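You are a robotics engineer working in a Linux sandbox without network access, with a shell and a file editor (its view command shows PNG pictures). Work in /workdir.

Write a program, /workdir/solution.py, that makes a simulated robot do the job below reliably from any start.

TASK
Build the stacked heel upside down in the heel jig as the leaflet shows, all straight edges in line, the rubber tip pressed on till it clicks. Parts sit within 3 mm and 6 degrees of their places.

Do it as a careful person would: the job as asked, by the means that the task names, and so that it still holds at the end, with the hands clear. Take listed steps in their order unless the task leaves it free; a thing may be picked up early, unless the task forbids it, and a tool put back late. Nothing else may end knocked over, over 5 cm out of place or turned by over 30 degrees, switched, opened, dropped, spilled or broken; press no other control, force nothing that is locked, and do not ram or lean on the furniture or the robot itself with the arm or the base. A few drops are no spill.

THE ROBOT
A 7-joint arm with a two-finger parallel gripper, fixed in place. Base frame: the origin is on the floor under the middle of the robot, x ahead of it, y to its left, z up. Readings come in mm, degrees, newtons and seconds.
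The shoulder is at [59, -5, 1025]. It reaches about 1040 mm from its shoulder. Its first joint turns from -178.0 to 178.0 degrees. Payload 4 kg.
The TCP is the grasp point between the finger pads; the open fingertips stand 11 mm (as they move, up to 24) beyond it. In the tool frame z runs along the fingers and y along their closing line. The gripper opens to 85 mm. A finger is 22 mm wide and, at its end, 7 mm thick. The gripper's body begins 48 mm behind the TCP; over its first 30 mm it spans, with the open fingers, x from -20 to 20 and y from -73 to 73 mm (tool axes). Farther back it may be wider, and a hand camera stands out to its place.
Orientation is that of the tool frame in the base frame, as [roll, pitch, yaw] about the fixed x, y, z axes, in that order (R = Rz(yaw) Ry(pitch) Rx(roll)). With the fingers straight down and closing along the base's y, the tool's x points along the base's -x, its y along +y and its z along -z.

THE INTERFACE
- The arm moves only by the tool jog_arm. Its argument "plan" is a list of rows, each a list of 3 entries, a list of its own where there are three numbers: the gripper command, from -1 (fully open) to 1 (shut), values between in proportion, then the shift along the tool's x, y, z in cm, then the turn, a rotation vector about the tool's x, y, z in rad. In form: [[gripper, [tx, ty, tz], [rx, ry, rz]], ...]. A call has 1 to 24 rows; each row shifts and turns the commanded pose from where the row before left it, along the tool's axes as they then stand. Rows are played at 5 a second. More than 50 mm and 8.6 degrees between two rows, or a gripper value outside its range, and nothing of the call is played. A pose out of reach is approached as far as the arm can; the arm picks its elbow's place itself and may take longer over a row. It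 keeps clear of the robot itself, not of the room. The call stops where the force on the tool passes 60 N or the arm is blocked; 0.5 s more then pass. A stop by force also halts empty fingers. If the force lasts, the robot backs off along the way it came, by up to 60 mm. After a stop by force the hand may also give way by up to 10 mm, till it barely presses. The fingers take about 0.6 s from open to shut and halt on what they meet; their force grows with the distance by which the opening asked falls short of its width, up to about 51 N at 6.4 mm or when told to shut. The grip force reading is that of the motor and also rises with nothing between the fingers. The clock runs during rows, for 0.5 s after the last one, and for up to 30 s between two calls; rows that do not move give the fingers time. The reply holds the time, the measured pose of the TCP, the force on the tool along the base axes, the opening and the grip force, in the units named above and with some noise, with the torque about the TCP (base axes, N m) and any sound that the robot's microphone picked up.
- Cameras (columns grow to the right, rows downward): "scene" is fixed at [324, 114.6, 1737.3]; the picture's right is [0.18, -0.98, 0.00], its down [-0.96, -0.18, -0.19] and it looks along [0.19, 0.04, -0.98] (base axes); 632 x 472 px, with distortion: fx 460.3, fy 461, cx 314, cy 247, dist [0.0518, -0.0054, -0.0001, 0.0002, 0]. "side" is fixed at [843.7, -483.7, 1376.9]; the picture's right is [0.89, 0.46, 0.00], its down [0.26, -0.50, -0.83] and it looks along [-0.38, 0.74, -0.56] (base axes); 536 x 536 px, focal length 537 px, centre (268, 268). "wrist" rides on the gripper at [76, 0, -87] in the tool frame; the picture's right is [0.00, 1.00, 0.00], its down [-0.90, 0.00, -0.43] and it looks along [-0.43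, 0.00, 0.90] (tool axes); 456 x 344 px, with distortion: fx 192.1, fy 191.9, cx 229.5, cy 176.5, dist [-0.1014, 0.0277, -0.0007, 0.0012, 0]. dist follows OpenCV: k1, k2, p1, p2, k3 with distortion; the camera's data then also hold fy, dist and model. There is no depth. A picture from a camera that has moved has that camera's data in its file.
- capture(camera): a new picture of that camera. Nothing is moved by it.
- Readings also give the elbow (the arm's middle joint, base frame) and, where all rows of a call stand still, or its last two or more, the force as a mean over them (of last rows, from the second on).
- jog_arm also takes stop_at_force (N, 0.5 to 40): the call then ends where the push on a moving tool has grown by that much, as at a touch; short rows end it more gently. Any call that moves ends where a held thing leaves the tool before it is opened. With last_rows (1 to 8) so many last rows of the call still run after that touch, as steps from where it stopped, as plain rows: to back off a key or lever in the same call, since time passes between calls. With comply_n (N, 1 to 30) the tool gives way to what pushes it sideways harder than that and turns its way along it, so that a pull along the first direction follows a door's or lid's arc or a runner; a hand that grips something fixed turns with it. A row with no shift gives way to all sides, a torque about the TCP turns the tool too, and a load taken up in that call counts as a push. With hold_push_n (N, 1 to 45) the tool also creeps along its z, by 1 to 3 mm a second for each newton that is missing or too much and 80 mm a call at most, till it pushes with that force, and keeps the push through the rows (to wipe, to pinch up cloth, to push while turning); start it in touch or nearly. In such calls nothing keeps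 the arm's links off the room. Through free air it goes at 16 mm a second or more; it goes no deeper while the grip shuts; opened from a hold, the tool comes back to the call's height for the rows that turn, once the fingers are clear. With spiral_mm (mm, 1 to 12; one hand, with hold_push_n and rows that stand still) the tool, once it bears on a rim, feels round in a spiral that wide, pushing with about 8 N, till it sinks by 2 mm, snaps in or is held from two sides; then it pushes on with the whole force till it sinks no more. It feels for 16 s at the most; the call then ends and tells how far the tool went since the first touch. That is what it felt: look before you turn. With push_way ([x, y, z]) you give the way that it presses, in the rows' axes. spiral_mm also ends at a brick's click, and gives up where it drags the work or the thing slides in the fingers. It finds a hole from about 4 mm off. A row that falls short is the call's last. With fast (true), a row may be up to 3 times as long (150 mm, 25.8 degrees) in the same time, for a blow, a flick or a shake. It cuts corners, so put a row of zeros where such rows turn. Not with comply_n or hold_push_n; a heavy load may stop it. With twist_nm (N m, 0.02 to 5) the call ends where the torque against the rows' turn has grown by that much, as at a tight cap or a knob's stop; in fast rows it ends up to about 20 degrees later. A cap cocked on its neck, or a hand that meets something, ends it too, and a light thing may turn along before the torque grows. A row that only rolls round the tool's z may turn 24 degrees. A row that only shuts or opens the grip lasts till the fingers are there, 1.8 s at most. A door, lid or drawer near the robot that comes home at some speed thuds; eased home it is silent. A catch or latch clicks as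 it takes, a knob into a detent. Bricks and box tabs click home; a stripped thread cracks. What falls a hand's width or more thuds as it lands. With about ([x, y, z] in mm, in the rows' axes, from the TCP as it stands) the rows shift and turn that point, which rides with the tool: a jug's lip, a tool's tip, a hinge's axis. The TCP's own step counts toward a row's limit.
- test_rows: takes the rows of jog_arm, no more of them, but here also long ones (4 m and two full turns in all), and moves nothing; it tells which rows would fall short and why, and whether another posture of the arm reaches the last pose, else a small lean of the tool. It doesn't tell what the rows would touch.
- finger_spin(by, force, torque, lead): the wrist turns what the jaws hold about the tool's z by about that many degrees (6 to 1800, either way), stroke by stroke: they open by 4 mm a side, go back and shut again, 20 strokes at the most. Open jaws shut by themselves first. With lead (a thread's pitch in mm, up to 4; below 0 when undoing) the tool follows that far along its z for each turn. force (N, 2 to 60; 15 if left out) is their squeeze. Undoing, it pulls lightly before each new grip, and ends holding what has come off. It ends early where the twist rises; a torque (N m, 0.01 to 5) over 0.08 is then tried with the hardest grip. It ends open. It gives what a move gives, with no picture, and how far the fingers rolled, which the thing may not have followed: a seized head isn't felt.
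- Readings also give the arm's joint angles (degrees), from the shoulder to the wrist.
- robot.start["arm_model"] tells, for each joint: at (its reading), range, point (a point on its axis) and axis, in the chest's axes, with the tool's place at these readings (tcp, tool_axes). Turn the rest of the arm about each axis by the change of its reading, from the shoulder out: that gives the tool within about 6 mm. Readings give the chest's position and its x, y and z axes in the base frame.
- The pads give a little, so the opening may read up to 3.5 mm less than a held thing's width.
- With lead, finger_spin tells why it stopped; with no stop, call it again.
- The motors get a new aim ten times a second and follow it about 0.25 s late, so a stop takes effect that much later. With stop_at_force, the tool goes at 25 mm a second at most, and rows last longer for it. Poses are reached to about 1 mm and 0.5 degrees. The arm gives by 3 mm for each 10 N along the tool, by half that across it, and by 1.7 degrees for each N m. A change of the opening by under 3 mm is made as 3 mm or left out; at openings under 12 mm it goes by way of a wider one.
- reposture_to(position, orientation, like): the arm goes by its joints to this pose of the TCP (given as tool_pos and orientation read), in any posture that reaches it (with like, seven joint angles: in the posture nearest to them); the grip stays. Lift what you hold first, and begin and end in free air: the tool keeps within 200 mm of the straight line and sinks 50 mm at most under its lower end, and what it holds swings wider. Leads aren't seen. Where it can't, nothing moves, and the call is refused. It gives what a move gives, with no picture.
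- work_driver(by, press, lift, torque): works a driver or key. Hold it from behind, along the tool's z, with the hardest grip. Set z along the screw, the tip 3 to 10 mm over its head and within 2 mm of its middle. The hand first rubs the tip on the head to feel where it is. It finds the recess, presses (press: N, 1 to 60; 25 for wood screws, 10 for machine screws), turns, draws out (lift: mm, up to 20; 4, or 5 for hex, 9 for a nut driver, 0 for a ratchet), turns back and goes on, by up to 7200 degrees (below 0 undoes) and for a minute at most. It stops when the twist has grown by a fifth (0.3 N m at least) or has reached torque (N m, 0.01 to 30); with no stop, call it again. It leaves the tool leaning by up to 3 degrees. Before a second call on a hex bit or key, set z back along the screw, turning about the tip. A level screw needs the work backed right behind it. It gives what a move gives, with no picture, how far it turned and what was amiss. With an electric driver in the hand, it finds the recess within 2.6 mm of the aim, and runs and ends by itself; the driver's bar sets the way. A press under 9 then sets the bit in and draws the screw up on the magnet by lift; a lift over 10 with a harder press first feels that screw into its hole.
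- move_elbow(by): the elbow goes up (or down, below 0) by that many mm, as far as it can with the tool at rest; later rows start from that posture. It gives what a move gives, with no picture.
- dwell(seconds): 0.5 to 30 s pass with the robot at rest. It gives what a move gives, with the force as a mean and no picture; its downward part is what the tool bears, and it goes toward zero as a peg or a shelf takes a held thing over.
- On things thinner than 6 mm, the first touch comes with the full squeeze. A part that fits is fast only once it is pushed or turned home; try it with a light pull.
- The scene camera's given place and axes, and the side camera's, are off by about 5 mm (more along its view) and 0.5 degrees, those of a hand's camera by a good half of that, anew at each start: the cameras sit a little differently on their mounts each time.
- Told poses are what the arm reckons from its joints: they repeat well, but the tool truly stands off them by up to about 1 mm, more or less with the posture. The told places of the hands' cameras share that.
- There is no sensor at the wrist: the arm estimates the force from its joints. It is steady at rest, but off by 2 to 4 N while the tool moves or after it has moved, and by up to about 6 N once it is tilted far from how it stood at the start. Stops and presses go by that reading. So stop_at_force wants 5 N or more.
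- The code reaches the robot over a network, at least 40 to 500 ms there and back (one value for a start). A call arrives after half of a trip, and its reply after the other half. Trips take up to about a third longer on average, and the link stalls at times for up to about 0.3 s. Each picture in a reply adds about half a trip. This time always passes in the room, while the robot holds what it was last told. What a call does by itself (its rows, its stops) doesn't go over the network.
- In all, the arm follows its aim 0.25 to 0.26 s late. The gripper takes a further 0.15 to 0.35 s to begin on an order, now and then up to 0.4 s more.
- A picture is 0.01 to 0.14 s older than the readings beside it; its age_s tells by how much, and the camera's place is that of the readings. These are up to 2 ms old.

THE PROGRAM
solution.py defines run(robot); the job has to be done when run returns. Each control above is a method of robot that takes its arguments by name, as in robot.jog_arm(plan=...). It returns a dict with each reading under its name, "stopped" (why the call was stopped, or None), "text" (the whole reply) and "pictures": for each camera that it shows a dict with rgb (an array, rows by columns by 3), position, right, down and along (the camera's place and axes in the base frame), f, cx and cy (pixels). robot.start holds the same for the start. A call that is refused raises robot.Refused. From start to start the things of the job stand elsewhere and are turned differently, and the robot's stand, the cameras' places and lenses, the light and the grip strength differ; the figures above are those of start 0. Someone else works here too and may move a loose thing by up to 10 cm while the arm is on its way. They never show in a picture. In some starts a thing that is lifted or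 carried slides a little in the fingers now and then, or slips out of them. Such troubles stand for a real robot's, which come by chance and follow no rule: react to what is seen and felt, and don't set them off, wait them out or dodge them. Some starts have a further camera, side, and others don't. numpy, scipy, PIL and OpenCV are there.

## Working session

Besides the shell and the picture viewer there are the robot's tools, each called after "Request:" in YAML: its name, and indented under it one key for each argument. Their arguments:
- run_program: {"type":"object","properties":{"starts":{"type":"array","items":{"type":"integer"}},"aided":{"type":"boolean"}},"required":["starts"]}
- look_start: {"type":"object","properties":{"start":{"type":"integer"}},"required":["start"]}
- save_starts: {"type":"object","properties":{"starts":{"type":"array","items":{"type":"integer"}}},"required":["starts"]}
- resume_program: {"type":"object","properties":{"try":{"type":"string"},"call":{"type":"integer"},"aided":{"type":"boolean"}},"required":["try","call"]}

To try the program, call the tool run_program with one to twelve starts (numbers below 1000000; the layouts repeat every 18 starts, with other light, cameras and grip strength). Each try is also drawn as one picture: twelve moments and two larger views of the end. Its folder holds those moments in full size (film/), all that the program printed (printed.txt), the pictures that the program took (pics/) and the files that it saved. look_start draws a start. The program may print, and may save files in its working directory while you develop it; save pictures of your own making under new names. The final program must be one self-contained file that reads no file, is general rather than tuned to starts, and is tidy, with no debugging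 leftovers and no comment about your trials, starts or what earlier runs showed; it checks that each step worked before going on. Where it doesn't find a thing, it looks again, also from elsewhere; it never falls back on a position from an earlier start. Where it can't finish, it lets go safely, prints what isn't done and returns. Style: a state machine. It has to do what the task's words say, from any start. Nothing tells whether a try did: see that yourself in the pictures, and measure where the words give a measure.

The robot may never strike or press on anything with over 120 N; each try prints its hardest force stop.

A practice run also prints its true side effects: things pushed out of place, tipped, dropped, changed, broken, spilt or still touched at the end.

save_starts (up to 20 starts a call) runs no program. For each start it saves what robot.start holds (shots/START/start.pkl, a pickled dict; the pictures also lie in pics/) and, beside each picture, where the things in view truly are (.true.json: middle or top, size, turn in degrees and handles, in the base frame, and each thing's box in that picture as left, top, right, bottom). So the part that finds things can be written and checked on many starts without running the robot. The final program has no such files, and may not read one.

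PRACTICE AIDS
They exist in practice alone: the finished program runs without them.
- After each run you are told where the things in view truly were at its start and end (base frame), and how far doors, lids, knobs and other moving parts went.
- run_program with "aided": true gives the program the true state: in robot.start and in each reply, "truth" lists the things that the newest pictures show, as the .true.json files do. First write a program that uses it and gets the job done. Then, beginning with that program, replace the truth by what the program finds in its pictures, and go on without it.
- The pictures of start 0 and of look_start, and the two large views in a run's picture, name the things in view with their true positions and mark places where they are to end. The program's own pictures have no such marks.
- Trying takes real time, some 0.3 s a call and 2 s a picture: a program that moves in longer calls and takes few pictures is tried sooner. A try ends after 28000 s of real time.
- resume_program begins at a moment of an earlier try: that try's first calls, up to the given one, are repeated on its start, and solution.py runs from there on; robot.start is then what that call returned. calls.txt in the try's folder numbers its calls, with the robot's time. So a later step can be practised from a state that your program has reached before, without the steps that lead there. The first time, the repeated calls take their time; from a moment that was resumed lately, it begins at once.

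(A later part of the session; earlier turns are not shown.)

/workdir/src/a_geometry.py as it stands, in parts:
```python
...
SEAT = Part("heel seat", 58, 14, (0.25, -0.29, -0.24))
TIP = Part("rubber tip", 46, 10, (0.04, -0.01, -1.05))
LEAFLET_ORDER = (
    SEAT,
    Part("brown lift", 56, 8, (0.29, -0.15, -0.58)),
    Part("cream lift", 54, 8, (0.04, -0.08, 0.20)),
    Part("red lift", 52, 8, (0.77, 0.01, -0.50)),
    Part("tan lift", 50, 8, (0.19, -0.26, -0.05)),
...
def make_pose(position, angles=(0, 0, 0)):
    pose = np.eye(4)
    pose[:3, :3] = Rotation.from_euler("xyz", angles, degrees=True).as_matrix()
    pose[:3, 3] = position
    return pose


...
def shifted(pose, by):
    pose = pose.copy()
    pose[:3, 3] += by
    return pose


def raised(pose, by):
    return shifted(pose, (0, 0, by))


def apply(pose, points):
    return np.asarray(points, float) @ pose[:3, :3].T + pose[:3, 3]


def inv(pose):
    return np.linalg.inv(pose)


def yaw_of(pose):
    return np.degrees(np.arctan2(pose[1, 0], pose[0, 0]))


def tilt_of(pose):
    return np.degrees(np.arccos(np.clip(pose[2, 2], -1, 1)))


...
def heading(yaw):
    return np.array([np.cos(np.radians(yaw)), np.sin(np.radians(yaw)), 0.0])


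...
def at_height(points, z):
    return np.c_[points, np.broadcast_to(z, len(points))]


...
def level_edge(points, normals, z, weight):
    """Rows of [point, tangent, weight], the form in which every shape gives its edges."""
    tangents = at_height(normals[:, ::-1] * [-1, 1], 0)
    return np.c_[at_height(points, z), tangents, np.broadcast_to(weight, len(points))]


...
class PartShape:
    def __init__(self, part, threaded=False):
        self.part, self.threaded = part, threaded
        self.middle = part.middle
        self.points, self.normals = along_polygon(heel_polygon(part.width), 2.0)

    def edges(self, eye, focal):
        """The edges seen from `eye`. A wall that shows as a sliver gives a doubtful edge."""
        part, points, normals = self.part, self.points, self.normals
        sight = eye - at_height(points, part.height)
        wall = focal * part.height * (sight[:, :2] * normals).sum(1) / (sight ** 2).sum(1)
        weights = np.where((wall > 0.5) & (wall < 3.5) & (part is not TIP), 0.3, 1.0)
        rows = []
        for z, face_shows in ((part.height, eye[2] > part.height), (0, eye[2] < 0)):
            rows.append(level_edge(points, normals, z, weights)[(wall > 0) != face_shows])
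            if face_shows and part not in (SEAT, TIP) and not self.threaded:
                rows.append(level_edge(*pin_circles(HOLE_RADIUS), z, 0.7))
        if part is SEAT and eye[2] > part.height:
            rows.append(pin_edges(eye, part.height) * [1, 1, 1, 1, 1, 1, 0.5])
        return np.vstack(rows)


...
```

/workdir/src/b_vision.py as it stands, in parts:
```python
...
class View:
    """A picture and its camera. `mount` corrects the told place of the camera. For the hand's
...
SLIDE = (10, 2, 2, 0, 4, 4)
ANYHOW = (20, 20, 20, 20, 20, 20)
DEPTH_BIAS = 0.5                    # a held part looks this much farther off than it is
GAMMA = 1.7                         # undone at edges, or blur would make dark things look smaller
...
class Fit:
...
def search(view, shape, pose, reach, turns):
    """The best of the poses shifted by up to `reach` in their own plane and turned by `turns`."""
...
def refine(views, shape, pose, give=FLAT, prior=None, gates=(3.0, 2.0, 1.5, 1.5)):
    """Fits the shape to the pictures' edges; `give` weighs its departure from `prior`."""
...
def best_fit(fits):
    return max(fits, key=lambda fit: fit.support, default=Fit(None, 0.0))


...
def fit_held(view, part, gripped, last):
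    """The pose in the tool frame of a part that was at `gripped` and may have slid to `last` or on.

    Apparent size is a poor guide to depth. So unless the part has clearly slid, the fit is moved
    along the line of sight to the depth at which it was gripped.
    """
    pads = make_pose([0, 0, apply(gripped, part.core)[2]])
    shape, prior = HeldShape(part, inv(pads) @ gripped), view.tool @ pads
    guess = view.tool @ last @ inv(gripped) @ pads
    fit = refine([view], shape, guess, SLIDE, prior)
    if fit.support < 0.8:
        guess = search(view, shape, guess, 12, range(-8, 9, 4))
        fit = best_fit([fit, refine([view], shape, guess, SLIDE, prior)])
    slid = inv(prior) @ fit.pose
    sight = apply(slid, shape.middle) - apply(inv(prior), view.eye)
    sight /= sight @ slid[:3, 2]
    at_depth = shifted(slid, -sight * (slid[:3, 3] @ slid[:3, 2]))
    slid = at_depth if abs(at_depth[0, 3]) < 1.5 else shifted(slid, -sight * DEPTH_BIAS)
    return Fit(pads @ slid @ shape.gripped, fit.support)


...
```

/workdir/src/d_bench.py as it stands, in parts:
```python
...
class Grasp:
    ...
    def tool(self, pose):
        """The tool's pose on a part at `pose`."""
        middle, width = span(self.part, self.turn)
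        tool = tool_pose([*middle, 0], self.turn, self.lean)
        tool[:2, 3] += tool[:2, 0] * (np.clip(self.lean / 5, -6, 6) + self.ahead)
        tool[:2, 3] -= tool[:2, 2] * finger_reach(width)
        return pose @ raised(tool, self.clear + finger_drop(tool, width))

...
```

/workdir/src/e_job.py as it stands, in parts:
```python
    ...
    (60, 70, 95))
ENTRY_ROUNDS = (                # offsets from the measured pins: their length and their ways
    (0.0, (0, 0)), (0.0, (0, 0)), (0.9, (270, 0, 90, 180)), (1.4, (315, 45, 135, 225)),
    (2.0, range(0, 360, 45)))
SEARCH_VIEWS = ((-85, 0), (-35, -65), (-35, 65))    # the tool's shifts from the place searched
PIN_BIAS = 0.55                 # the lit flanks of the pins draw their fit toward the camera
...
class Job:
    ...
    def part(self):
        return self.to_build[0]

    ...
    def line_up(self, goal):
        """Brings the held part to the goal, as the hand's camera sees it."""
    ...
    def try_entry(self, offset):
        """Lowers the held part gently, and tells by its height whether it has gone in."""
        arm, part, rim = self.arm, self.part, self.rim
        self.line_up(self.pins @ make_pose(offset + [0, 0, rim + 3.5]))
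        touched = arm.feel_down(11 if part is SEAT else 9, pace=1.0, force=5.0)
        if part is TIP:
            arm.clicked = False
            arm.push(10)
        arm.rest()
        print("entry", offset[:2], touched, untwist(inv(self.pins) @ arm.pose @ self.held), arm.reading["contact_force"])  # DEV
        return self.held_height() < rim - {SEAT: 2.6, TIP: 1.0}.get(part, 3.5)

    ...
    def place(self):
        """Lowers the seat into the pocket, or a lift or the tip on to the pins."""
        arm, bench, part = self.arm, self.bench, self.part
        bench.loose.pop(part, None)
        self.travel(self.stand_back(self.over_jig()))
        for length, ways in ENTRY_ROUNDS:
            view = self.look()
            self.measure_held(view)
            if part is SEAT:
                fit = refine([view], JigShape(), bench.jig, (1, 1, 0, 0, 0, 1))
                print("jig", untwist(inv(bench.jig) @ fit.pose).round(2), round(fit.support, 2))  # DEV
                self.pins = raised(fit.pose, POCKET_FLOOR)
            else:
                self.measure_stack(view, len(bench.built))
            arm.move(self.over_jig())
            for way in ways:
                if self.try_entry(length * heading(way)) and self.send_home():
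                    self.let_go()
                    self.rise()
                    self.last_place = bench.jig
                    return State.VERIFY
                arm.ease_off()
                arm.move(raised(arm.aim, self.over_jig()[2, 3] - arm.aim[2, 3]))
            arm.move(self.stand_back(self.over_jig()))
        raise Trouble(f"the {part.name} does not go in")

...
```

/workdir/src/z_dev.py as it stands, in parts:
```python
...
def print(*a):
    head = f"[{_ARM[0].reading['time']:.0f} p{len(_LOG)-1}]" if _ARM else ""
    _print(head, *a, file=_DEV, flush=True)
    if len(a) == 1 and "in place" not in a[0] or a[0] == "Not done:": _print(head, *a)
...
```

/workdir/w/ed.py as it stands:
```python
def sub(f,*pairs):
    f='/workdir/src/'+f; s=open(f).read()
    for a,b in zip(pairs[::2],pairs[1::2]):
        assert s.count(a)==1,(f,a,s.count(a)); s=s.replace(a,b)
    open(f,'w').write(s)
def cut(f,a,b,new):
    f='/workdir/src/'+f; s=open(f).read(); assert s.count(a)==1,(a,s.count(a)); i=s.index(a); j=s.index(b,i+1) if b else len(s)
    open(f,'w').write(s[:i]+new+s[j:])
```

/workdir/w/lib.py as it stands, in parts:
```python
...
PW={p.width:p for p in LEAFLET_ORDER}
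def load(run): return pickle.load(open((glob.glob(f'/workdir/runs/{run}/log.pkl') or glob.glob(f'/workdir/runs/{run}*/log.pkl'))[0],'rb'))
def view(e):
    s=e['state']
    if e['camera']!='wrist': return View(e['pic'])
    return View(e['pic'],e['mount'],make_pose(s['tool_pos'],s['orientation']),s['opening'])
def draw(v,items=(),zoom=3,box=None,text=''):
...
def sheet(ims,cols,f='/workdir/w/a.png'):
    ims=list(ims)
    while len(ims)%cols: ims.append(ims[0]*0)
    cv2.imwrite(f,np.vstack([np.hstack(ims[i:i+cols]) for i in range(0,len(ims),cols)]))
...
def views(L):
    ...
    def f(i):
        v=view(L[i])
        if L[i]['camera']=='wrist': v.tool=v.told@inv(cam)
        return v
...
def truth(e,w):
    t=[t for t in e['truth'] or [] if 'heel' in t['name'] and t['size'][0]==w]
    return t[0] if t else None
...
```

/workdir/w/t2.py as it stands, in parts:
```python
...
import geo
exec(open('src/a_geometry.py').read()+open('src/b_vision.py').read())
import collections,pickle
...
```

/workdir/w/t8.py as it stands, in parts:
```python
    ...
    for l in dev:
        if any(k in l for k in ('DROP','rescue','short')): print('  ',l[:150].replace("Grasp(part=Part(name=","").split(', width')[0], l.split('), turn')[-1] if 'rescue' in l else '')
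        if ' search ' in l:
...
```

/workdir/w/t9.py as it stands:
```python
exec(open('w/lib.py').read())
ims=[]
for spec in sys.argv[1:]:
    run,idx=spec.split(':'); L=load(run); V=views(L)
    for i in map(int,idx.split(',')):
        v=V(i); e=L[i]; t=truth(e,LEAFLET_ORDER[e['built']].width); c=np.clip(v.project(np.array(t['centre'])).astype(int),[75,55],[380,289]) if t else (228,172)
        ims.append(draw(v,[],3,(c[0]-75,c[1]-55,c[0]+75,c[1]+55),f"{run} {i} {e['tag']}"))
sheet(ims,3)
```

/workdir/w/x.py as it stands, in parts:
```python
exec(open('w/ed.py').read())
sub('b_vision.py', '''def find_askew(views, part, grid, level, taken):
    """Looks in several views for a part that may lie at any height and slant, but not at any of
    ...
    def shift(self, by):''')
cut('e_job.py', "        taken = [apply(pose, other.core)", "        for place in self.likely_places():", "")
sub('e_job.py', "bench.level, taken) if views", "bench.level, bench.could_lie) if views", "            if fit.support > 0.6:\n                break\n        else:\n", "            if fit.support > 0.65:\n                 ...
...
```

```bash
cd /workdir && f() { sed 's/Grasp(part=Part(name=//; s/width=.*), turn/turn/; s/np.float64//g; s/stopped in row.*//' | cut -c1-150; }; echo S6; sed -n '/DROP heel/,/DROP brown/p' runs/026_start6/dev.txt | grep -vE " (line|pre|ground|jig) " | f | head -70
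```

```text
S6
[85 p10] DROP heel seat 65 349
[88 p10] PLACE: dropped heel seat on purpose.
[102 p10] repostured [-51.8, 14.1, -1.7, 94.5, 0.6, 71.2, -47.3] [315.8, -308.7, 1022.6]
[122 p14] search [572.62 242.2  774.52] 0.89 [598.62 209.59 772.12  36.53 102.18 -22.22]
[122 p14] rescue 'heel seat', turn=180, lean=88, play=15, clear=4.2, ahead=0) ((-92.00000000000001), (-62.0)) 130
[137 p14] short 1.0
[145 p14]    ! {'
[146 p14] SHIFT: the part slipped out of the fingers.
[176 p18] search [654.71  80.43 739.14] 0.74 [657.89  80.16 739.14   0.     0.   -64.22]
[185 p19] grasp 90 0 12 True
[198 p21] shut 58.0 58.0 [ 0.35  0.02  0.    0.    0.   -0.69] 0.74
[204 p22] held [-0.06  3.08  0.13  0.53  0.01  0.45] 0.75
[207 p23] held [-0.24  6.6   3.32 -0.78 -0.01 -0.03] 0.71
[210 p24] held [ 1.1  10.07  6.75 -2.22 -0.03  2.21] 0.58
[212 p25] held [ 0.85 11.21  7.22 -2.7  -0.03  3.61] 0.55
[216 p25] entry [0. 0.] True [ 1.04  2.41 11.45  0.36 -0.27  0.63] [0.9, 0.4, -2.3]
[219 p26] held [ 0.69  0.27  5.   -7.6  -0.09  3.35] 0.55
[221 p27] held [-0.03  5.27  4.09 -8.63 -0.1   1.09] 0.65
[224 p28] held [ 0.49  5.84  5.3  -8.57 -0.1   0.63] 0.64
[228 p28] entry [0. 0.] True [-0.45 -1.04  8.98  0.   -0.01 -0.35] [3.4, -1.8, -2.1]
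[231 p29] held [ 0.02  2.18  2.29 -7.11 -0.08  0.28] 0.65
[235 p30] held [-0.05 -0.29  0.26 -6.57 -0.07  0.03] 0.64
[237 p31] held [-0.04 -0.16  0.26 -7.17 -0.08  0.56] 0.59
[241 p31] entry [0. 0.] True [ 0.19 -0.68  3.67 -0.3  -0.2   0.12] [0.5, -1.0, -0.8]
[244 p32] held [-0.05 -0.23  0.25 -6.61 -0.07  0.2 ] 0.57
[249 p32] entry [0. 0.] True [-0.03 -0.58  3.25  0.16 -0.18 -0.23] [0.5, -1.1, -1.3]
[252 p33] held [-0.21  0.73  0.14 -6.26 -0.07  0.37] 0.66
[256 p34] held [-0.13 -0.21  0.21 -5.52 -0.06 -0.04] 0.58
[258 p35] held [-0.15 -0.24  0.21 -5.19 -0.06 -0.26] 0.58
[263 p35] entry [-0.  -0.9] True [-0.86 -1.17  3.2   0.08 -0.35 -0.18] [0.3, -1.0, -0.5]
[266 p36] held [-0.66  2.88  2.08 -6.61 -0.07  1.43] 0.67
[268 p37] held [-0.31  5.32  4.37 -7.91 -0.09  0.55] 0.57
[270 p38] held [-0.71  7.8   6.31 -7.77 -0.09 -0.85] 0.51
[274 p38] entry [0.9 0. ] True [-0.25  1.31 10.18  0.19  0.29 -0.4 ] [-0.6, 2.3, 0.4]
[277 p39] held [-0.45  9.28  6.56 -6.42 -0.07 -1.42] 0.42
[277 p39] PLACE: the part no longer lies in the fingers as it was gripped.
[280 p39]    ! {'
[282 p39] SHIFT: the part slipped out of the fingers.
[310 p43] search [426.04 170.34 772.03] 0.71 [478.14 224.23 755.95   0.73   0.95 -32.39]
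[310 p43] rescue 'heel seat', turn=90, lean=0, play=15, clear=0.8, ahead=0) ((2.132720826122591e-16), (0.0)) 30
[321 p43] short 0.9
[330 p43] set [360.5, 226.9, 767.8] [14.7, 41.2, -31.7, 118.8, 41.8, 31.5, -10.3] 
[356 p47] search [362.08 224.73 739.14] 0.77 [360.17 224.49 739.14   0.     0.   -22.46]
[365 p48] grasp 90 0 12 True
[378 p50] shut 58.0 58.0 [1.   0.03 0.   0.   0.   0.09] 0.74
[382 p51] held [-0.02 -0.03 -0.02  0.62  0.    0.02] 0.75
[382 p51]    ! {'
[384 p51] PLACE: the part slipped out of the fingers.
[413 p55] search [508.89 255.46 770.45] 0.84 [503.98 249.6  754.75  -4.96   2.44 -45.67]
[413 p55] rescue 'heel seat', turn=90, lean=8, play=15, clear=0.8, ahead=0) ((8.0), (0.0)) 15
[424 p55] short 0.2
[433 p55] set [404.5, 180.2, 762.1] [9.1, 38.4, -22.4, 124.8, 46.0, 15.6, -26.9] 
[458 p59] search [405.48 179.9  739.14] 0.76 [404.52 179.6  739.14   0.     0.   -46.4 ]
[467 p60] grasp 90 0 12 True
[480 p62] shut 58.0 58.0 [0.63 0.01 0.   0.   0.   0.17] 0.74
[480 p62]    ! {'
[482 p62] PICK: the part slipped out of the fingers.
[510 p66] search [406.91 180.15 739.14] 0.71 [405.91 180.04 739.14   0.     0.   -43.88]
[519 p67] grasp 90 0 12 True
[532 p69] shut 58.0 58.0 [0.62 0.12 0.   0.   0.   0.2 ] 0.76
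[536 p70] held [-0.11  0.01 -0.02  0.69 -0.    0.07] 0.75
[540 p71] held [-0.   -0.01 -0.03  0.91 -0.   -0.18] 0.73
[545 p71] entry [0. 0.] True [-0.01  0.18  0.55  0.42 -0.17 -0.06] [-0.5, -2.1, -0.3]
[551 p72] top [ 0.08  1.5  -0.1 ] 0.68 [ 0.23 -0.26 -0.17] 0.7 heel seat
[551 p72] pins [ 0.08  1.39 -0.2 ] 0.59 [ 0.03  0.4  -0.13]
[551 p72] The heel seat is in place.
[590 p77] LOCATE: the brown lift does not stay put.
[616 p81] search [740.43 153.59 739.14] 0.91 [ 743.64  153.57  739.14   -0.     -0.   -172.49]
[626 p82] grasp 45 0 12 True
[640 p84] shut 66.8 67.0 [-0.5   0.94  0.    0.    0.   -0.02] 0.92
```

```bash
cd /workdir && cat > w/t14.py <<'EOF'
exec(open('w/lib.py').read())
ims=[]
for run,idx,show in (('026_start1',[67,68,69,70,71,72,76,80,85,90,92,93,94],(67,68,70,71,85,93)),('026_start6',list(range(21,40)),(21,22,24,26,31,38))):
    L=load(run); V=views(L)
    for i in idx:
        e=L[i]; v=V(i); part=LEAFLET_ORDER[e['built']]; t=truth(e,part.width); held=L[i+1]['held']
        if held is None or not t: print(i,t); continue
        est=v.tool@held; c=apply(est,part.middle+[0,0,29 if part is SEAT else 4]); ts=truth(e,58)
        print(i,'est-true',(c-t['centre']).round(1),'in tool',((c-t['centre'])@v.tool[:3,:3]).round(1),'true in tool',apply(inv(v.tool),t['centre']).round(1),'tilt',round(tilt_of(est),1),t['tilt'],'yaw',round(yaw_of(est),1),t['yaw'], ts and part is not SEAT and ((apply(e['pins'],SEAT.middle)-ts['centre'])[:2].round(1)))
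        if i in show: ims.append(draw(v,[(PartShape(part),est)],3,(150,90,310,230),str(i)))
sheet(ims,3)
EOF
python w/t14.py
```

```text
67 est-true [ 0.3 -0.2 -0.4] in tool [-0.3  0.2  0.4] true in tool [ 0.1  0.  15.7] tilt 0.0 180 yaw 123.1 -57.0 [-0.2 -0.7]
68 est-true [-4.   3.6 -3.8] in tool [-5.4  0.3  3.8] true in tool [-0.7 -0.1 10.2] tilt 3.1 180 yaw -42.8 135.0 [-0.2 -0.7]
69 est-true [-4.4  4.  -4.1] in tool [-5.7  0.5  4.4] true in tool [-0.4  0.1  9.4] tilt 0.3 177 yaw -46.3 133.0 [-0.1 -0.3]
70 est-true [-4.8  3.8 -3.5] in tool [-5.8  0.8  3.9] true in tool [-0.3 -0.3 10. ] tilt 0.1 176 yaw -45.3 134.0 [-0.1 -0.3]
71 est-true [-4.7  5.  -4.1] in tool [-6.5 -0.1  4.6] true in tool [-0.4  0.2 10.3] tilt 1.2 176 yaw -45.3 134.0 [-0.1 -0.3]
72 est-true [-5.5  4.7 -4.3] in tool [-6.9  0.7  4.6] true in tool [ 0.1 -0.4 10.3] tilt 0.3 177 yaw -45.3 134.0 [-0.2 -0.7]
76 est-true [-5.   3.5 -4. ] in tool [-5.8  1.2  4.3] true in tool [-0.4 -0.7  9.6] tilt 0.0 177 yaw -44.7 134.0 [-0.8 -0.3]
80 est-true [-4.6  4.3 -3.5] in tool [-6.1  0.3  3.9] true in tool [-0.2  0.3 10.3] tilt 0.7 177 yaw -45.3 134.0 [-0.8 -0.3]
85 est-true [-5.2  4.5 -4.2] in tool [-6.5  0.6  4.7] true in tool [ 0.2 -0.   9.6] tilt 0.7 177 yaw -45.2 134.0 [-1. -0.]
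90 est-true [-4.6  4.3 -3.3] in tool [-6.1  0.4  3.7] true in tool [ 0.   0.2 10.1] tilt 0.6 177 yaw -45.5 134.0 [-1.2 -0.2]
92 est-true [-8.2  8.9 -9.5] in tool [-11.5  -0.3  10.2] true in tool [ 0.2 -0.8  4.3] tilt 5.7 177 yaw -45.5 134.0 [-1.2 -0.2]
93 {'name': 'heel lift', 'centre': [624.0, 288.0, 828.0], 'size': [54.0, 56.0, 8.0], 'yaw': 134.0, 'tilt': 179, 'foot_top_z': [823.0, 832.0]}
94 {'name': 'heel lift', 'centre': [625.0, 288.0, 814.0], 'size': [54.0, 56.0, 8.0], 'yaw': 134.0, 'tilt': 180, 'foot_top_z': [810.0, 818.0]}
21 est-true [ 0.4  0.4 -0.1] in tool [ 0.5 -0.1  0.1] true in tool [ 3.1  0.3 -2.9] tilt 0.0 0 yaw -64.6 -64.0 False
22 est-true [-0.7 -0.8 -0.5] in tool [-1.1  0.1  0.5] true in tool [ 7.5  0.1 -3.4] tilt 0.6 1 yaw -44.3 -44.0 False
23 est-true [2.9 3.  2.7] in tool [ 4.2 -0.  -2.7] true in tool [ 6.5  0.1 -3.3] tilt 1.5 1 yaw -45.2 -45.0 False
24 est-true [6.  4.7 6.4] in tool [ 7.6  1.  -6.3] true in tool [ 7.2  0.2 -3. ] tilt 1.8 0 yaw -42.9 -45.0 False
25 est-true [5.6 4.1 7.2] in tool [ 7.1  1.  -7. ] true in tool [ 9.1 -0.3 -2.7] tilt 0.9 3 yaw -42.9 -46.0 False
26 est-true [-1.7 -2.6  4.2] in tool [-2.7  0.8 -4.3] true in tool [10.4 -0.4 -2.4] tilt 4.5 5 yaw -45.0 -48.0 False
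27 est-true [1.7 1.7 3.5] in tool [ 2.7 -0.1 -3.2] true in tool [10.5  0.2 -2.4] tilt 2.3 5 yaw -47.3 -48.0 False
28 est-true [1.4 0.5 5. ] in tool [ 2.   0.6 -4.8] true in tool [11.7  0.1 -2. ] tilt 1.0 5 yaw -45.9 -46.0 False
29 est-true [-2.  -2.5  1.8] in tool [-2.9  0.3 -2.2] true in tool [12.3 -0.1 -1.9] tilt 1.4 5 yaw -45.0 -45.0 False
30 est-true [-3.5 -4.1 -0.8] in tool [-5.4  0.4  0.1] true in tool [12.1 -0.3 -2.2] tilt 0.8 6 yaw -45.3 -45.0 False
31 est-true [-3.2 -3.6  0.2] in tool [-4.8  0.2 -0.8] true in tool [11.9 -0.2 -1.3] tilt 0.7 7 yaw -44.3 -44.0 False
32 est-true [-2.6 -3.8 -0.9] in tool [-4.7  0.8  0.3] true in tool [11.4 -0.7 -2.4] tilt 0.7 6 yaw -45.1 -45.0 False
33 est-true [-2.5 -2.3 -0.6] in tool [-3.5 -0.2  0.3] true in tool [11.   0.1 -2.3] tilt 0.5 6 yaw -44.9 -45.0 False
34 est-true [-3.  -3.5 -0.5] in tool [-4.7  0.4  0. ] true in tool [10.9 -0.3 -2.3] tilt 0.6 6 yaw -45.4 -45.0 False
35 est-true [-3.3 -3.6 -0.6] in tool [-4.9  0.2  0.1] true in tool [10.9 -0.1 -2.4] tilt 0.8 6 yaw -45.1 -45.0 False
36 est-true [-0.9  0.4  1.9] in tool [-0.2 -0.9 -1.9] true in tool [10.   0.3 -2. ] tilt 1.8 5 yaw -43.4 -45.0 False
37 est-true [1.7 1.  4.3] in tool [ 2.4  0.5 -4. ] true in tool [10.5 -0.6 -2. ] tilt 1.7 4 yaw -45.2 -46.0 False
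38 est-true [2.6 2.7 5.7] in tool [ 4.4 -0.1 -5.2] true in tool [10.9 -0.2 -2.8] tilt 0.9 3 yaw -46.6 -46.0 False
39 {'name': 'heel seat', 'centre': [512.0, 257.0, 784.0], 'size': [58.0, 60.0, 58.0], 'yaw': -44.0, 'tilt': 5, 'foot_top_z': [752.0, 816.0]}
```

View /workdir/w/a.png

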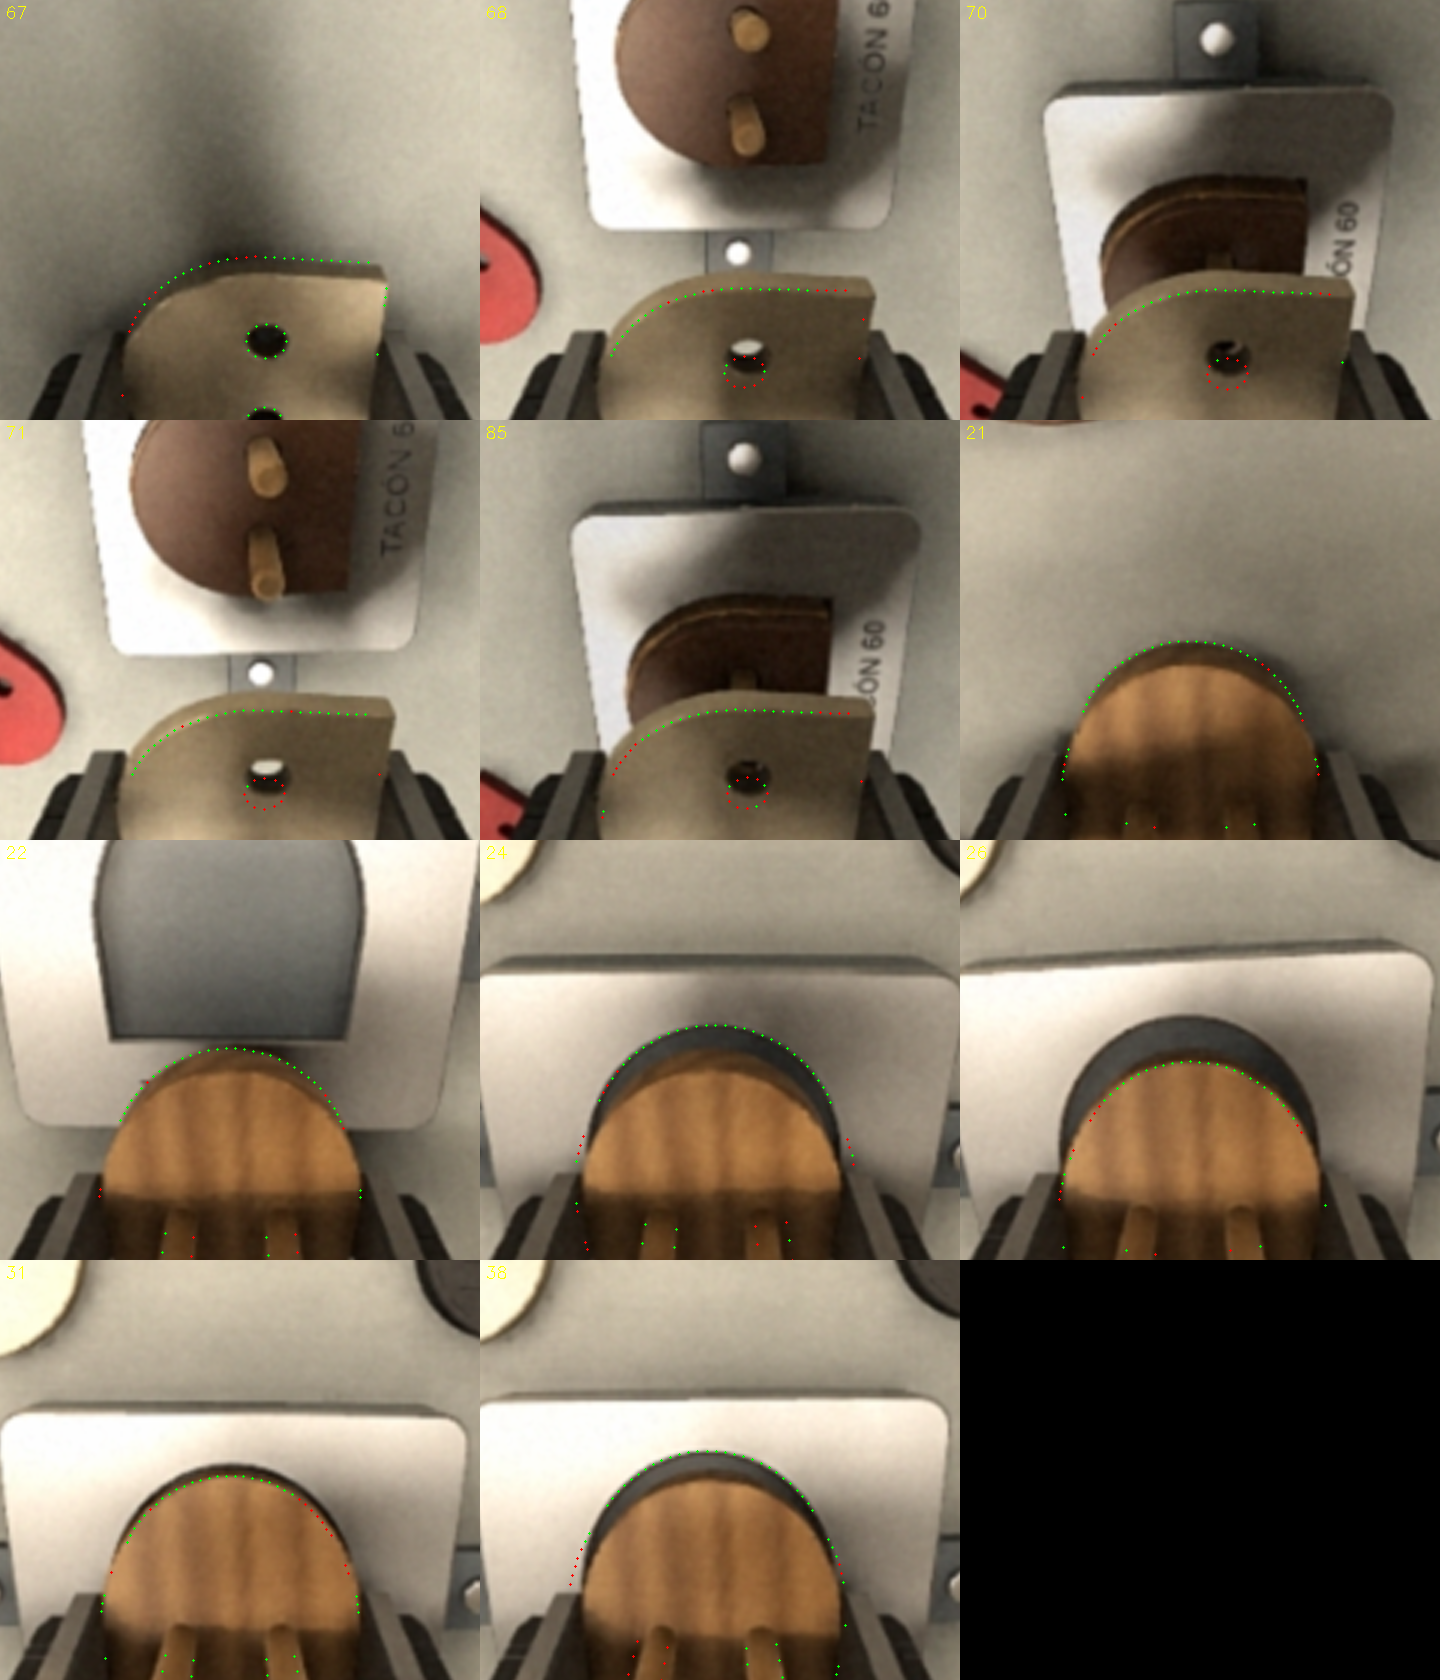

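```bash
cd /workdir && cat > w/held_set.py <<'EOF'
exec(open('w/lib.py').read())
import os
S=[]
for d in sorted(glob.glob('runs/0[12]*_start*')):
    run=os.path.basename(d)
    if int(run[:3])<14 or not os.path.exists(d+'/log.pkl'): continue
    L=load(run)
    if not any(e['truth'] for e in L) or 'held' not in L[-1]: continue
    V=views(L); seq=None
    for i,e in enumerate(L):
        if e['tag']=='pick': seq=None; p0=i
        elif e['tag'] in('place','line_up') and e['held'] is not None:
            part=LEAFLET_ORDER[e['built']]
            if seq is None:
                t=truth(L[p0],part.width); v=V(p0)
                seq=dict(run=run,w=part.width,gripped=e['held'],t0=t and apply(inv(v.tool),t['centre']),items=[],pick=(p0,L[p0]['pic'],L[p0]['mount'],v.tool,v.opening),jig=e['jig'],level=e['level']); S.append(seq)
            v=V(i); t=truth(e,part.width)
            seq['items'].append(dict(i=i,tag=e['tag'],pic=e['pic'],mount=e['mount'],tool=v.tool,opening=v.opening,t=t,last=e['held'],pins=e['pins']))
pickle.dump(S,open('w/held.pkl','wb')); print(len(S),sum(len(s['items']) for s in S))
for s in S:
    if s['t0'] is None: continue
    d=[apply(inv(it['tool']),it['t']['centre'])-s['t0'] for it in s['items'] if it['t']]
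    tl=[min(it['t']['tilt'],180-it['t']['tilt']) for it in s['items'] if it['t']]
    if d and np.abs(d[:3]).max()>2: print(s['run'],s['w'],len(d),*[x.round(1)[[0,2]] for x in d[:3]],tl[:3])
EOF
python w/held_set.py
```

```text
235 805
015_start0 50 2 [1.5 0.7] [1.4 0.9] [0, 0]
015_start1 52 25 [ 3.4 -0.2] [ 6.4 -1.5] [ 6.  -1.3] [5, 3, 3]
015_start14 50 13 [ 3.  -1.2] [ 3.3 -1.1] [ 2.9 -0.8] [5, 1, 1]
016_start10 58 2 [ 1.9 -1.9] [0.4 9. ] [1, 9]
016_start2 58 2 [-0.1 -0.4] [ 0.3 -0.2] [0, 0]
016_start2 50 2 [-0.5  0.1] [-0.5  1. ] [0, 1]
016_start2 48 2 [-0.4 -0.1] [-0.1  0. ] [0, 0]
016_start3 54 2 [ 3.1 -0.2] [ 3.2 -0.9] [2, 0]
016_start4 56 2 [-2.  -0.3] [-1.9  0.2] [0, 0]
016_start4 50 4 [ 0.5 -0.1] [ 3.5 -0.1] [ 3.1 -0.7] [0, 3, 1]
016_start6 58 13 [ 6.4 -1.8] [ 6.4 -1.4] [ 6.8 -1.7] [0, 0, 0]
016_start7 50 2 [ 0.7 -0.1] [0.8 0.7] [0, 0]
016_start9 56 2 [-2.  -0.1] [-1.4  0.2] [0, 0]
018_start11 54 2 [-0.2 -0.7] [-0.1 -0.7] [0, 0]
018_start5 48 11 [-0.2 -4.4] [ 0.1 -4.4] [-0.  -4.3] [0, 1, 1]
021_start1 56 2 [ 2.4 -0.2] [ 3.1 -1.2] [4, 1]
021_start1 54 4 [ 4.7 -1.2] [ 7.8 -3.5] [ 7.9 -3.2] [4, 5, 3]
021_start13 54 2 [ 2.2 -0.2] [ 2.8 -0.3] [0, 0]
021_start13 48 2 [ 2.8 -0.6] [ 2.3 -0.5] [0, 0]
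021_start16 50 2 [-2.1 -0.7] [-1.7 -0.5] [0, 0]
021_start16 48 2 [-2.2 -0.2] [-0.9 -0.4] [0, 1]
022_start10 56 2 [ 4.6 -1. ] [ 4.  -0.7] [2, 1]
024_start10 56 3 [ 1.7 -0.4] [2.2 0. ] [ 2.2 -0.4] [1, 1, 1]
024_start10 54 3 [0.5 0.2] [ 3.3 -0.5] [ 3.5 -1. ] [0, 4, 1]
025_start1 52 2 [ 2.4 -0.8] [ 2.4 -0. ] [2, 0]
025_start10 54 26 [ 4.2 -1.3] [ 6.  -2.1] [ 6.2 -1.7] [4, 2, 2]
025_start10 48 2 [ 3.8 -0.7] [ 4.  -0.6] [4, 1]
025_start10 46 3 [ 3.9 -0. ] [ 3.9 -0. ] [ 3.9 -0. ] [3, 1, 2]
025_start2 56 2 [-2.2 -1.2] [-1.8 -0.3] [0, 1]
025_start4 56 2 [ 2.8 -7.3] [ 2.  -7.2] [1, 2]
025_start6 52 4 [0.8 0.2] [ 0.5 -0.2] [ 3.4 -1. ] [0, 0, 0]
026_start1 54 26 [-0.8 -5.5] [-0.6 -6.3] [-0.4 -5.7] [0, 3, 4]
026_start1 54 2 [ 4.8 -1. ] [ 4.8 -1. ] [4, 1]
026_start1 50 3 [ 4.  -0.7] [ 3.2 -0.1] [ 4.2 -0. ] [4, 1, 0]
026_start1 46 3 [4.1 0.7] [ 4.7 -0.3] [ 4.7 -0.3] [3, 1, 2]
026_start6 58 18 [ 4.4 -0.5] [ 3.4 -0.4] [ 4.1 -0.1] [1, 1, 0]
026_start6 50 2 [ 2.9 -0.7] [ 3.  -0.3] [4, 0]
```

```bash
cd /workdir && cat > w/held_eval.py <<'EOF'
exec(open('w/lib.py').read())
from multiprocessing import Pool
S=pickle.load(open('w/held.pkl','rb'))
if len(sys.argv)>1 and sys.argv[1]!='-': exec(open(sys.argv[1]).read())
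for a in sys.argv[2:]: exec(a)
def one(s):
    part=PW[s['w']]; last=s['gripped']; out=[]
    for it in s['items'][:6]:
        v=View(it['pic'],it['mount'],it['tool'],it['opening']); f=fit_held(v,part,s['gripped'],last); last=f.pose; t=it['t']
        if not t or (s['run'],it['i'])==('016_start10',it['i']) and s['w']==58: continue
        est=v.tool@f.pose; c=apply(est,part.middle+[0,0,29 if part is SEAT else part.height/2])
        moved=0 if s['t0'] is None else np.abs(apply(inv(v.tool),t['centre'])-s['t0'])[[0,2]].max()
        out.append([*((c-t['centre'])@v.tool[:3,:3]),tilt_of(est)-min(t['tilt'],180-t['tilt']),f.support,moved,it['i'],s['w']])
    return np.array(out).reshape(-1,8)
t=time.time()
with Pool(2) as p: R=p.map(one,S,4)
A=np.vstack(R); print(len(A),'views',round(time.time()-t),'s')
for name,m in (('still',A[:,5]<2),('slid',A[:,5]>=2)):
    a=A[m]; print(name,len(a),'rms',np.sqrt((a[:,:4]**2).mean(0)),'x>1.5',(abs(a[:,0])>1.5).sum(),'x>2.5',(abs(a[:,0])>2.5).sum(),'support',np.percentile(a[:,4],[0,5,50]))
for s,r in zip(S,R):
    if len(r) and abs(r[:,0]).max()>2: print(s['run'],s['w'],int(r[0,6]),'moved',r[:,5].max().round(1),'ex',r[:,0].round(1),'ez',r[:,2].round(1),'sup',r[:,4].round(2)[:3])
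EOF
python w/held_eval.py
```

```text
580 views 10 s
still 491 rms [0.7  0.69 0.6  0.75] x>1.5 14 x>2.5 2 support [0.53 0.69 0.9 ]
slid 89 rms [2.22 0.61 1.53 1.24] x>1.5 18 x>2.5 9 support [0.62 0.69 0.89]
021_start13 54 56 moved 2.8 ex [-1.5 -2.1] ez [0.1 0.2] sup [0.95 0.95]
021_start13 48 111 moved 2.8 ex [-2.1 -1.7] ez [0.9 0.8] sup [0.92 0.93]
021_start13 46 129 moved 1.6 ex [-1.4 -1.6 -2.7] ez [0.3 1.2 0.9] sup [0.88 0.89 0.84]
024_start10 58 22 moved 0.8 ex [-4.9  0.4  0.5  0.3  1.5] ez [ 1.9  1.1  0.3  0.4 -0.4] sup [0.54 0.54 0.57]
025_start10 54 59 moved 9.4 ex [-0.6 -0.5 -0.7 -1.5 -2.1 -1.8] ez [1.1 1.4 0.9 1.8 2.5 2.9] sup [0.92 0.93 0.92]
025_start4 56 40 moved 7.3 ex [-3.2 -2.5] ez [2.1 2.1] sup [0.8  0.82]
026_start1 54 68 moved 6.3 ex [-5.3 -6.1 -6.4 -6.8 -6.9 -6.2] ez [3.4 4.8 4.4 4.7 4.4 4.5] sup [0.75 0.7  0.69]
026_start6 58 22 moved 7.4 ex [-0.9  0.1 -0.6 -1.3 -8.  -6.7] ez [ 0.4  0.4  0.1 -0.8 -0.5 -0.4] sup [0.75 0.67 0.68]
```

```bash
cd /workdir && cat > w/h1.py <<'EOF'
CREASE=0.5; STAY=0.03; ZS=(0,-5); GIVE=(10,2,2,0,4,4); XS=(-4,0,4,8); THR=1.5
class HeldShape:
    def __init__(self, part, gripped):
        self.shape, self.gripped = PartShape(part), gripped
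        self.middle = apply(gripped, part.middle)
    def edges(self, eye, focal):
        eye=apply(inv(self.gripped), eye); sh=self.shape; part=sh.part
        rows = sh.edges(eye, focal)
        sight = eye - at_height(sh.points, part.height)
        wall = focal * part.height * (sight[:, :2] * sh.normals).sum(1) / (sight ** 2).sum(1)
        if CREASE and part is not TIP: rows=np.vstack([rows,level_edge(sh.points,sh.normals,part.height,CREASE)[wall>3.5]])
        return np.c_[apply(self.gripped, rows[:, :3]), rows[:, 3:6] @ self.gripped[:3, :3].T, rows[:, 6]]
def fit_held(view, part, gripped, last):
    pads = make_pose([0, 0, apply(gripped, part.core)[2]])
    shape, prior = HeldShape(part, inv(pads) @ gripped), view.tool @ pads
    guess = view.tool @ last @ inv(gripped) @ pads
    fit = refine([view], shape, guess, GIVE, prior); fit.support+=STAY
    fits=[fit]
    if fit.support<0.9:
        for x,z in [(x,0) for x in XS]+[(0,z) for z in ZS if z]:
            fits.append(refine([view], shape, prior@make_pose((x,0,z)), GIVE, prior@make_pose((0,0,z))))
    fit=best_fit(fits)
    slid = inv(prior) @ fit.pose
    sight = apply(slid, shape.middle) - apply(inv(prior), view.eye)
    sight /= sight @ slid[:3, 2]
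    at_depth = shifted(slid, -sight * (slid[:3, 3] @ slid[:3, 2]))
    slid = at_depth if abs(at_depth[0, 3]) < THR else shifted(slid, -sight * DEPTH_BIAS)
    return Fit(pads @ slid @ shape.gripped, fit.support)
EOF
python w/held_eval.py w/h1.py; python w/held_eval.py w/h1.py CREASE=0;  python w/held_eval.py w/h1.py CREASE=1 | head -3; python w/held_eval.py w/h1.py "GIVE=(10,2,4,0,4,4)" | head -3;
```

```text
580 views 15 s
still 491 rms [0.64 0.68 0.6  0.8 ] x>1.5 12 x>2.5 1 support [0.49 0.73 0.91]
slid 89 rms [0.94 0.57 1.27 1.27] x>1.5 12 x>2.5 0 support [0.63 0.72 0.91]
021_start13 54 56 moved 2.8 ex [-1.5 -2.1] ez [0.1 0.2] sup [0.98 0.97]
021_start13 46 129 moved 1.6 ex [-1.4 -1.6 -2.7] ez [0.3 1.2 0.9] sup [0.91 0.92 0.87]
025_start10 54 59 moved 9.4 ex [-0.7 -0.5 -0.7 -1.6 -2.  -1.8] ez [1.3 1.4 0.9 2.  2.5 2.8] sup [0.92 0.95 0.95]
025_start4 56 40 moved 7.3 ex [-1.9 -2.2] ez [0.1 1.7] sup [0.83 0.82]
580 views 13 s
still 491 rms [0.82 0.66 0.61 0.8 ] x>1.5 18 x>2.5 5 support [0.49 0.72 0.93]
slid 89 rms [0.96 0.55 0.93 0.99] x>1.5 10 x>2.5 0 support [0.62 0.72 0.91]
021_start13 54 56 moved 2.8 ex [-1.5 -2.1] ez [0.1 0.2] sup [0.98 0.98]
021_start13 48 111 moved 2.8 ex [-2.1 -1.7] ez [0.9 0.8] sup [0.95 0.96]
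021_start13 46 129 moved 1.6 ex [-1.4 -1.6 -2.7] ez [0.3 1.2 0.9] sup [0.91 0.92 0.87]
024_start10 58 22 moved 0.8 ex [-4.9 -5.7 -5.3 -5.1 -2.3] ez [1.9 2.1 1.7 1.1 0.4] sup [0.57 0.56 0.57]
025_start10 54 59 moved 9.4 ex [-0.6 -0.5 -0.7 -1.5 -2.1 -1.8] ez [1.1 1.4 0.9 1.8 2.5 2.8] sup [0.92 0.96 0.95]
580 views 15 s
still 491 rms [0.62 0.65 0.6  0.86] x>1.5 10 x>2.5 1 support [0.5  0.75 0.91]
slid 89 rms [0.94 0.56 1.04 1.17] x>1.5 10 x>2.5 0 support [0.64 0.75 0.91]
580 views 15 s
still 491 rms [0.64 0.66 0.61 0.92] x>1.5 12 x>2.5 1 support [0.47 0.73 0.92]
slid 89 rms [0.94 0.56 1.35 1.32] x>1.5 10 x>2.5 0 support [0.65 0.73 0.91]
```

```bash
cd /workdir && cat > w/e1.py <<'EOF'
exec(open('w/ed.py').read())
sub('a_geometry.py','''    def __init__(self, part, threaded=False):
        self.part, self.threaded = part, threaded
''','''    def __init__(self, part, threaded=False, creased=False):
        self.part, self.threaded, self.creased = part, threaded, creased
''','''        if part is SEAT and eye[2] > part.height:
''','''        if self.creased:                    # with the edge between the top and the wall in sight
            rows.append(level_edge(points, normals, part.height, 0.8)[wall > 3.5])
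        if part is SEAT and eye[2] > part.height:
''','''        self.shape, self.gripped = PartShape(part), gripped
''','''        self.shape, self.gripped = PartShape(part, creased=part is not TIP), gripped
''')
sub('b_vision.py','''    if fit.support < 0.8:
        guess = search(view, shape, guess, 12, range(-8, 9, 4))
        fit = best_fit([fit, refine([view], shape, guess, SLIDE, prior)])
''','''    if fit.support < 0.87:
        other = best_fit(refine([view], shape, prior @ make_pose((along, 0, -up)), SLIDE, raised(prior, up))
                         for along, up in SLIDES)
        fit = other if other.support > fit.support + 0.03 else fit
''','''DEPTH_BIAS = 0.5 ''','''SLIDES = ((-8, 0), (-4, 0), (0, 0), (4, 0), (8, 0), (0, 5))     # along the pads and up between them
DEPTH_BIAS = 0.5 ''')
cut('e_job.py','ENTRY_ROUNDS = (','SEARCH_VIEWS','''ENTRY_ROUNDS = (                # offsets from the measured pins: length, and ways against the tool
    (0.0, (0, 0)), (0.9, (180, 0)), (0.0, (0,)), (1.8, (180, 0)), (0.9, (90, 270)),
    (1.4, (135, 225, 45, 315)), (2.7, (180, 0)), (2.0, (90, 270)))
''')
sub('e_job.py','self.line_up(self.pins @ make_pose(offset + [0, 0, rim + 3.5]))','self.line_up(shifted(self.pins, offset + [0, 0, rim + 3.5]))',
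'self.try_entry(length * heading(way))','self.try_entry(length * heading(yaw_of(arm.aim) + way))')
EOF
python w/e1.py; python w/held_eval.py; f() { sed 's/Grasp(part=Part(name=//; s/width=.*), turn/turn/; s/np.float64//g; s/stopped in row.*//' | cut -c1-150; }; sed -n '/VERIFY: the cream/,/cream lift is in/p' runs/026_start1/dev.txt | grep -vE " (line|pre|ground|short|held) " | f | head -20; python w/t9.py 026_start1:96,97,98,118,119,120
```

```text
580 views 17 s
still 491 rms [0.63 0.68 0.61 0.81] x>1.5 11 x>2.5 1 support [0.45 0.71 0.88]
slid 89 rms [0.94 0.57 1.29 1.3 ] x>1.5 11 x>2.5 0 support [0.61 0.71 0.89]
021_start13 54 56 moved 2.8 ex [-1.5 -2.1] ez [0.1 0.2] sup [0.95 0.94]
021_start13 46 129 moved 1.6 ex [-1.4 -1.6 -2.7] ez [0.3 1.2 0.9] sup [0.88 0.89 0.84]
025_start10 54 59 moved 9.4 ex [-0.7 -0.5 -0.7 -1.5 -2.  -1.7] ez [1.3 1.4 1.  1.8 2.5 2.7] sup [0.92 0.92 0.93]
025_start4 56 40 moved 7.3 ex [-1.8 -2.2] ez [0.  1.7] sup [0.81 0.76]
[760 p94] VERIFY: the cream lift is not on the stack.
[768 p95] search [877.86 734.41 739.44] 0.0 None
[784 p98] search [615.11 289.6  739.44] 0.42 [624.43 280.59 808.22 -13.87 -21.04 -42.98]
[795 p101] search [537.44 211.7  739.44] 0.0 None
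[806 p104] search [692.77 367.5  739.44] 0.0 None
[817 p107] search [395.8  352.91 739.44] 0.0 None
[826 p110] search [551.13 508.71 739.44] 0.0 None
[837 p113] search [679.08  70.5  739.44] 0.0 None
[846 p116] search [834.41 226.3  739.44] 0.0 None
[846 p116] DRAG: there is no room to get at the cream lift.
[856 p117] search [1095.87  325.76  739.44] 0.0 None
[856 p117] search [877.86 734.41 739.44] 0.0 None
[872 p120] search [615.11 289.6  739.44] 0.94 [622.38 284.28 810.45   0.84  -0.21 -46.2 ]
[872 p120] rescue 'cream lift', turn=90, lean=0, play=15, clear=0.8, ahead=0) ((-1.2653127789114205e-17), (0.0)) 17
[891 p120] set [466.1, 471.7, 761.5] [39.0, 61.1, -23.0, 64.2, 23.6, 58.9, 3.0] 
[920 p124] search [463.89 468.77 739.44] 0.95 [465.45 469.82 739.44   0.     0.   -23.64]
[928 p125] grasp 90 0 12 True
[941 p127] shut 53.9 54.0 [-0.1  -0.25  0.    0.    0.   -0.65] 0.87
[947 p128] top [ 1.04  1.66 -0.97] 0.65 [ 0.24 -0.12 -0.6 ] 0.7 brown lift
[947 p128] pins [ 0.16  1.25 -0.06] 0.81 [-0.03  0.63 -0.1 ]
```

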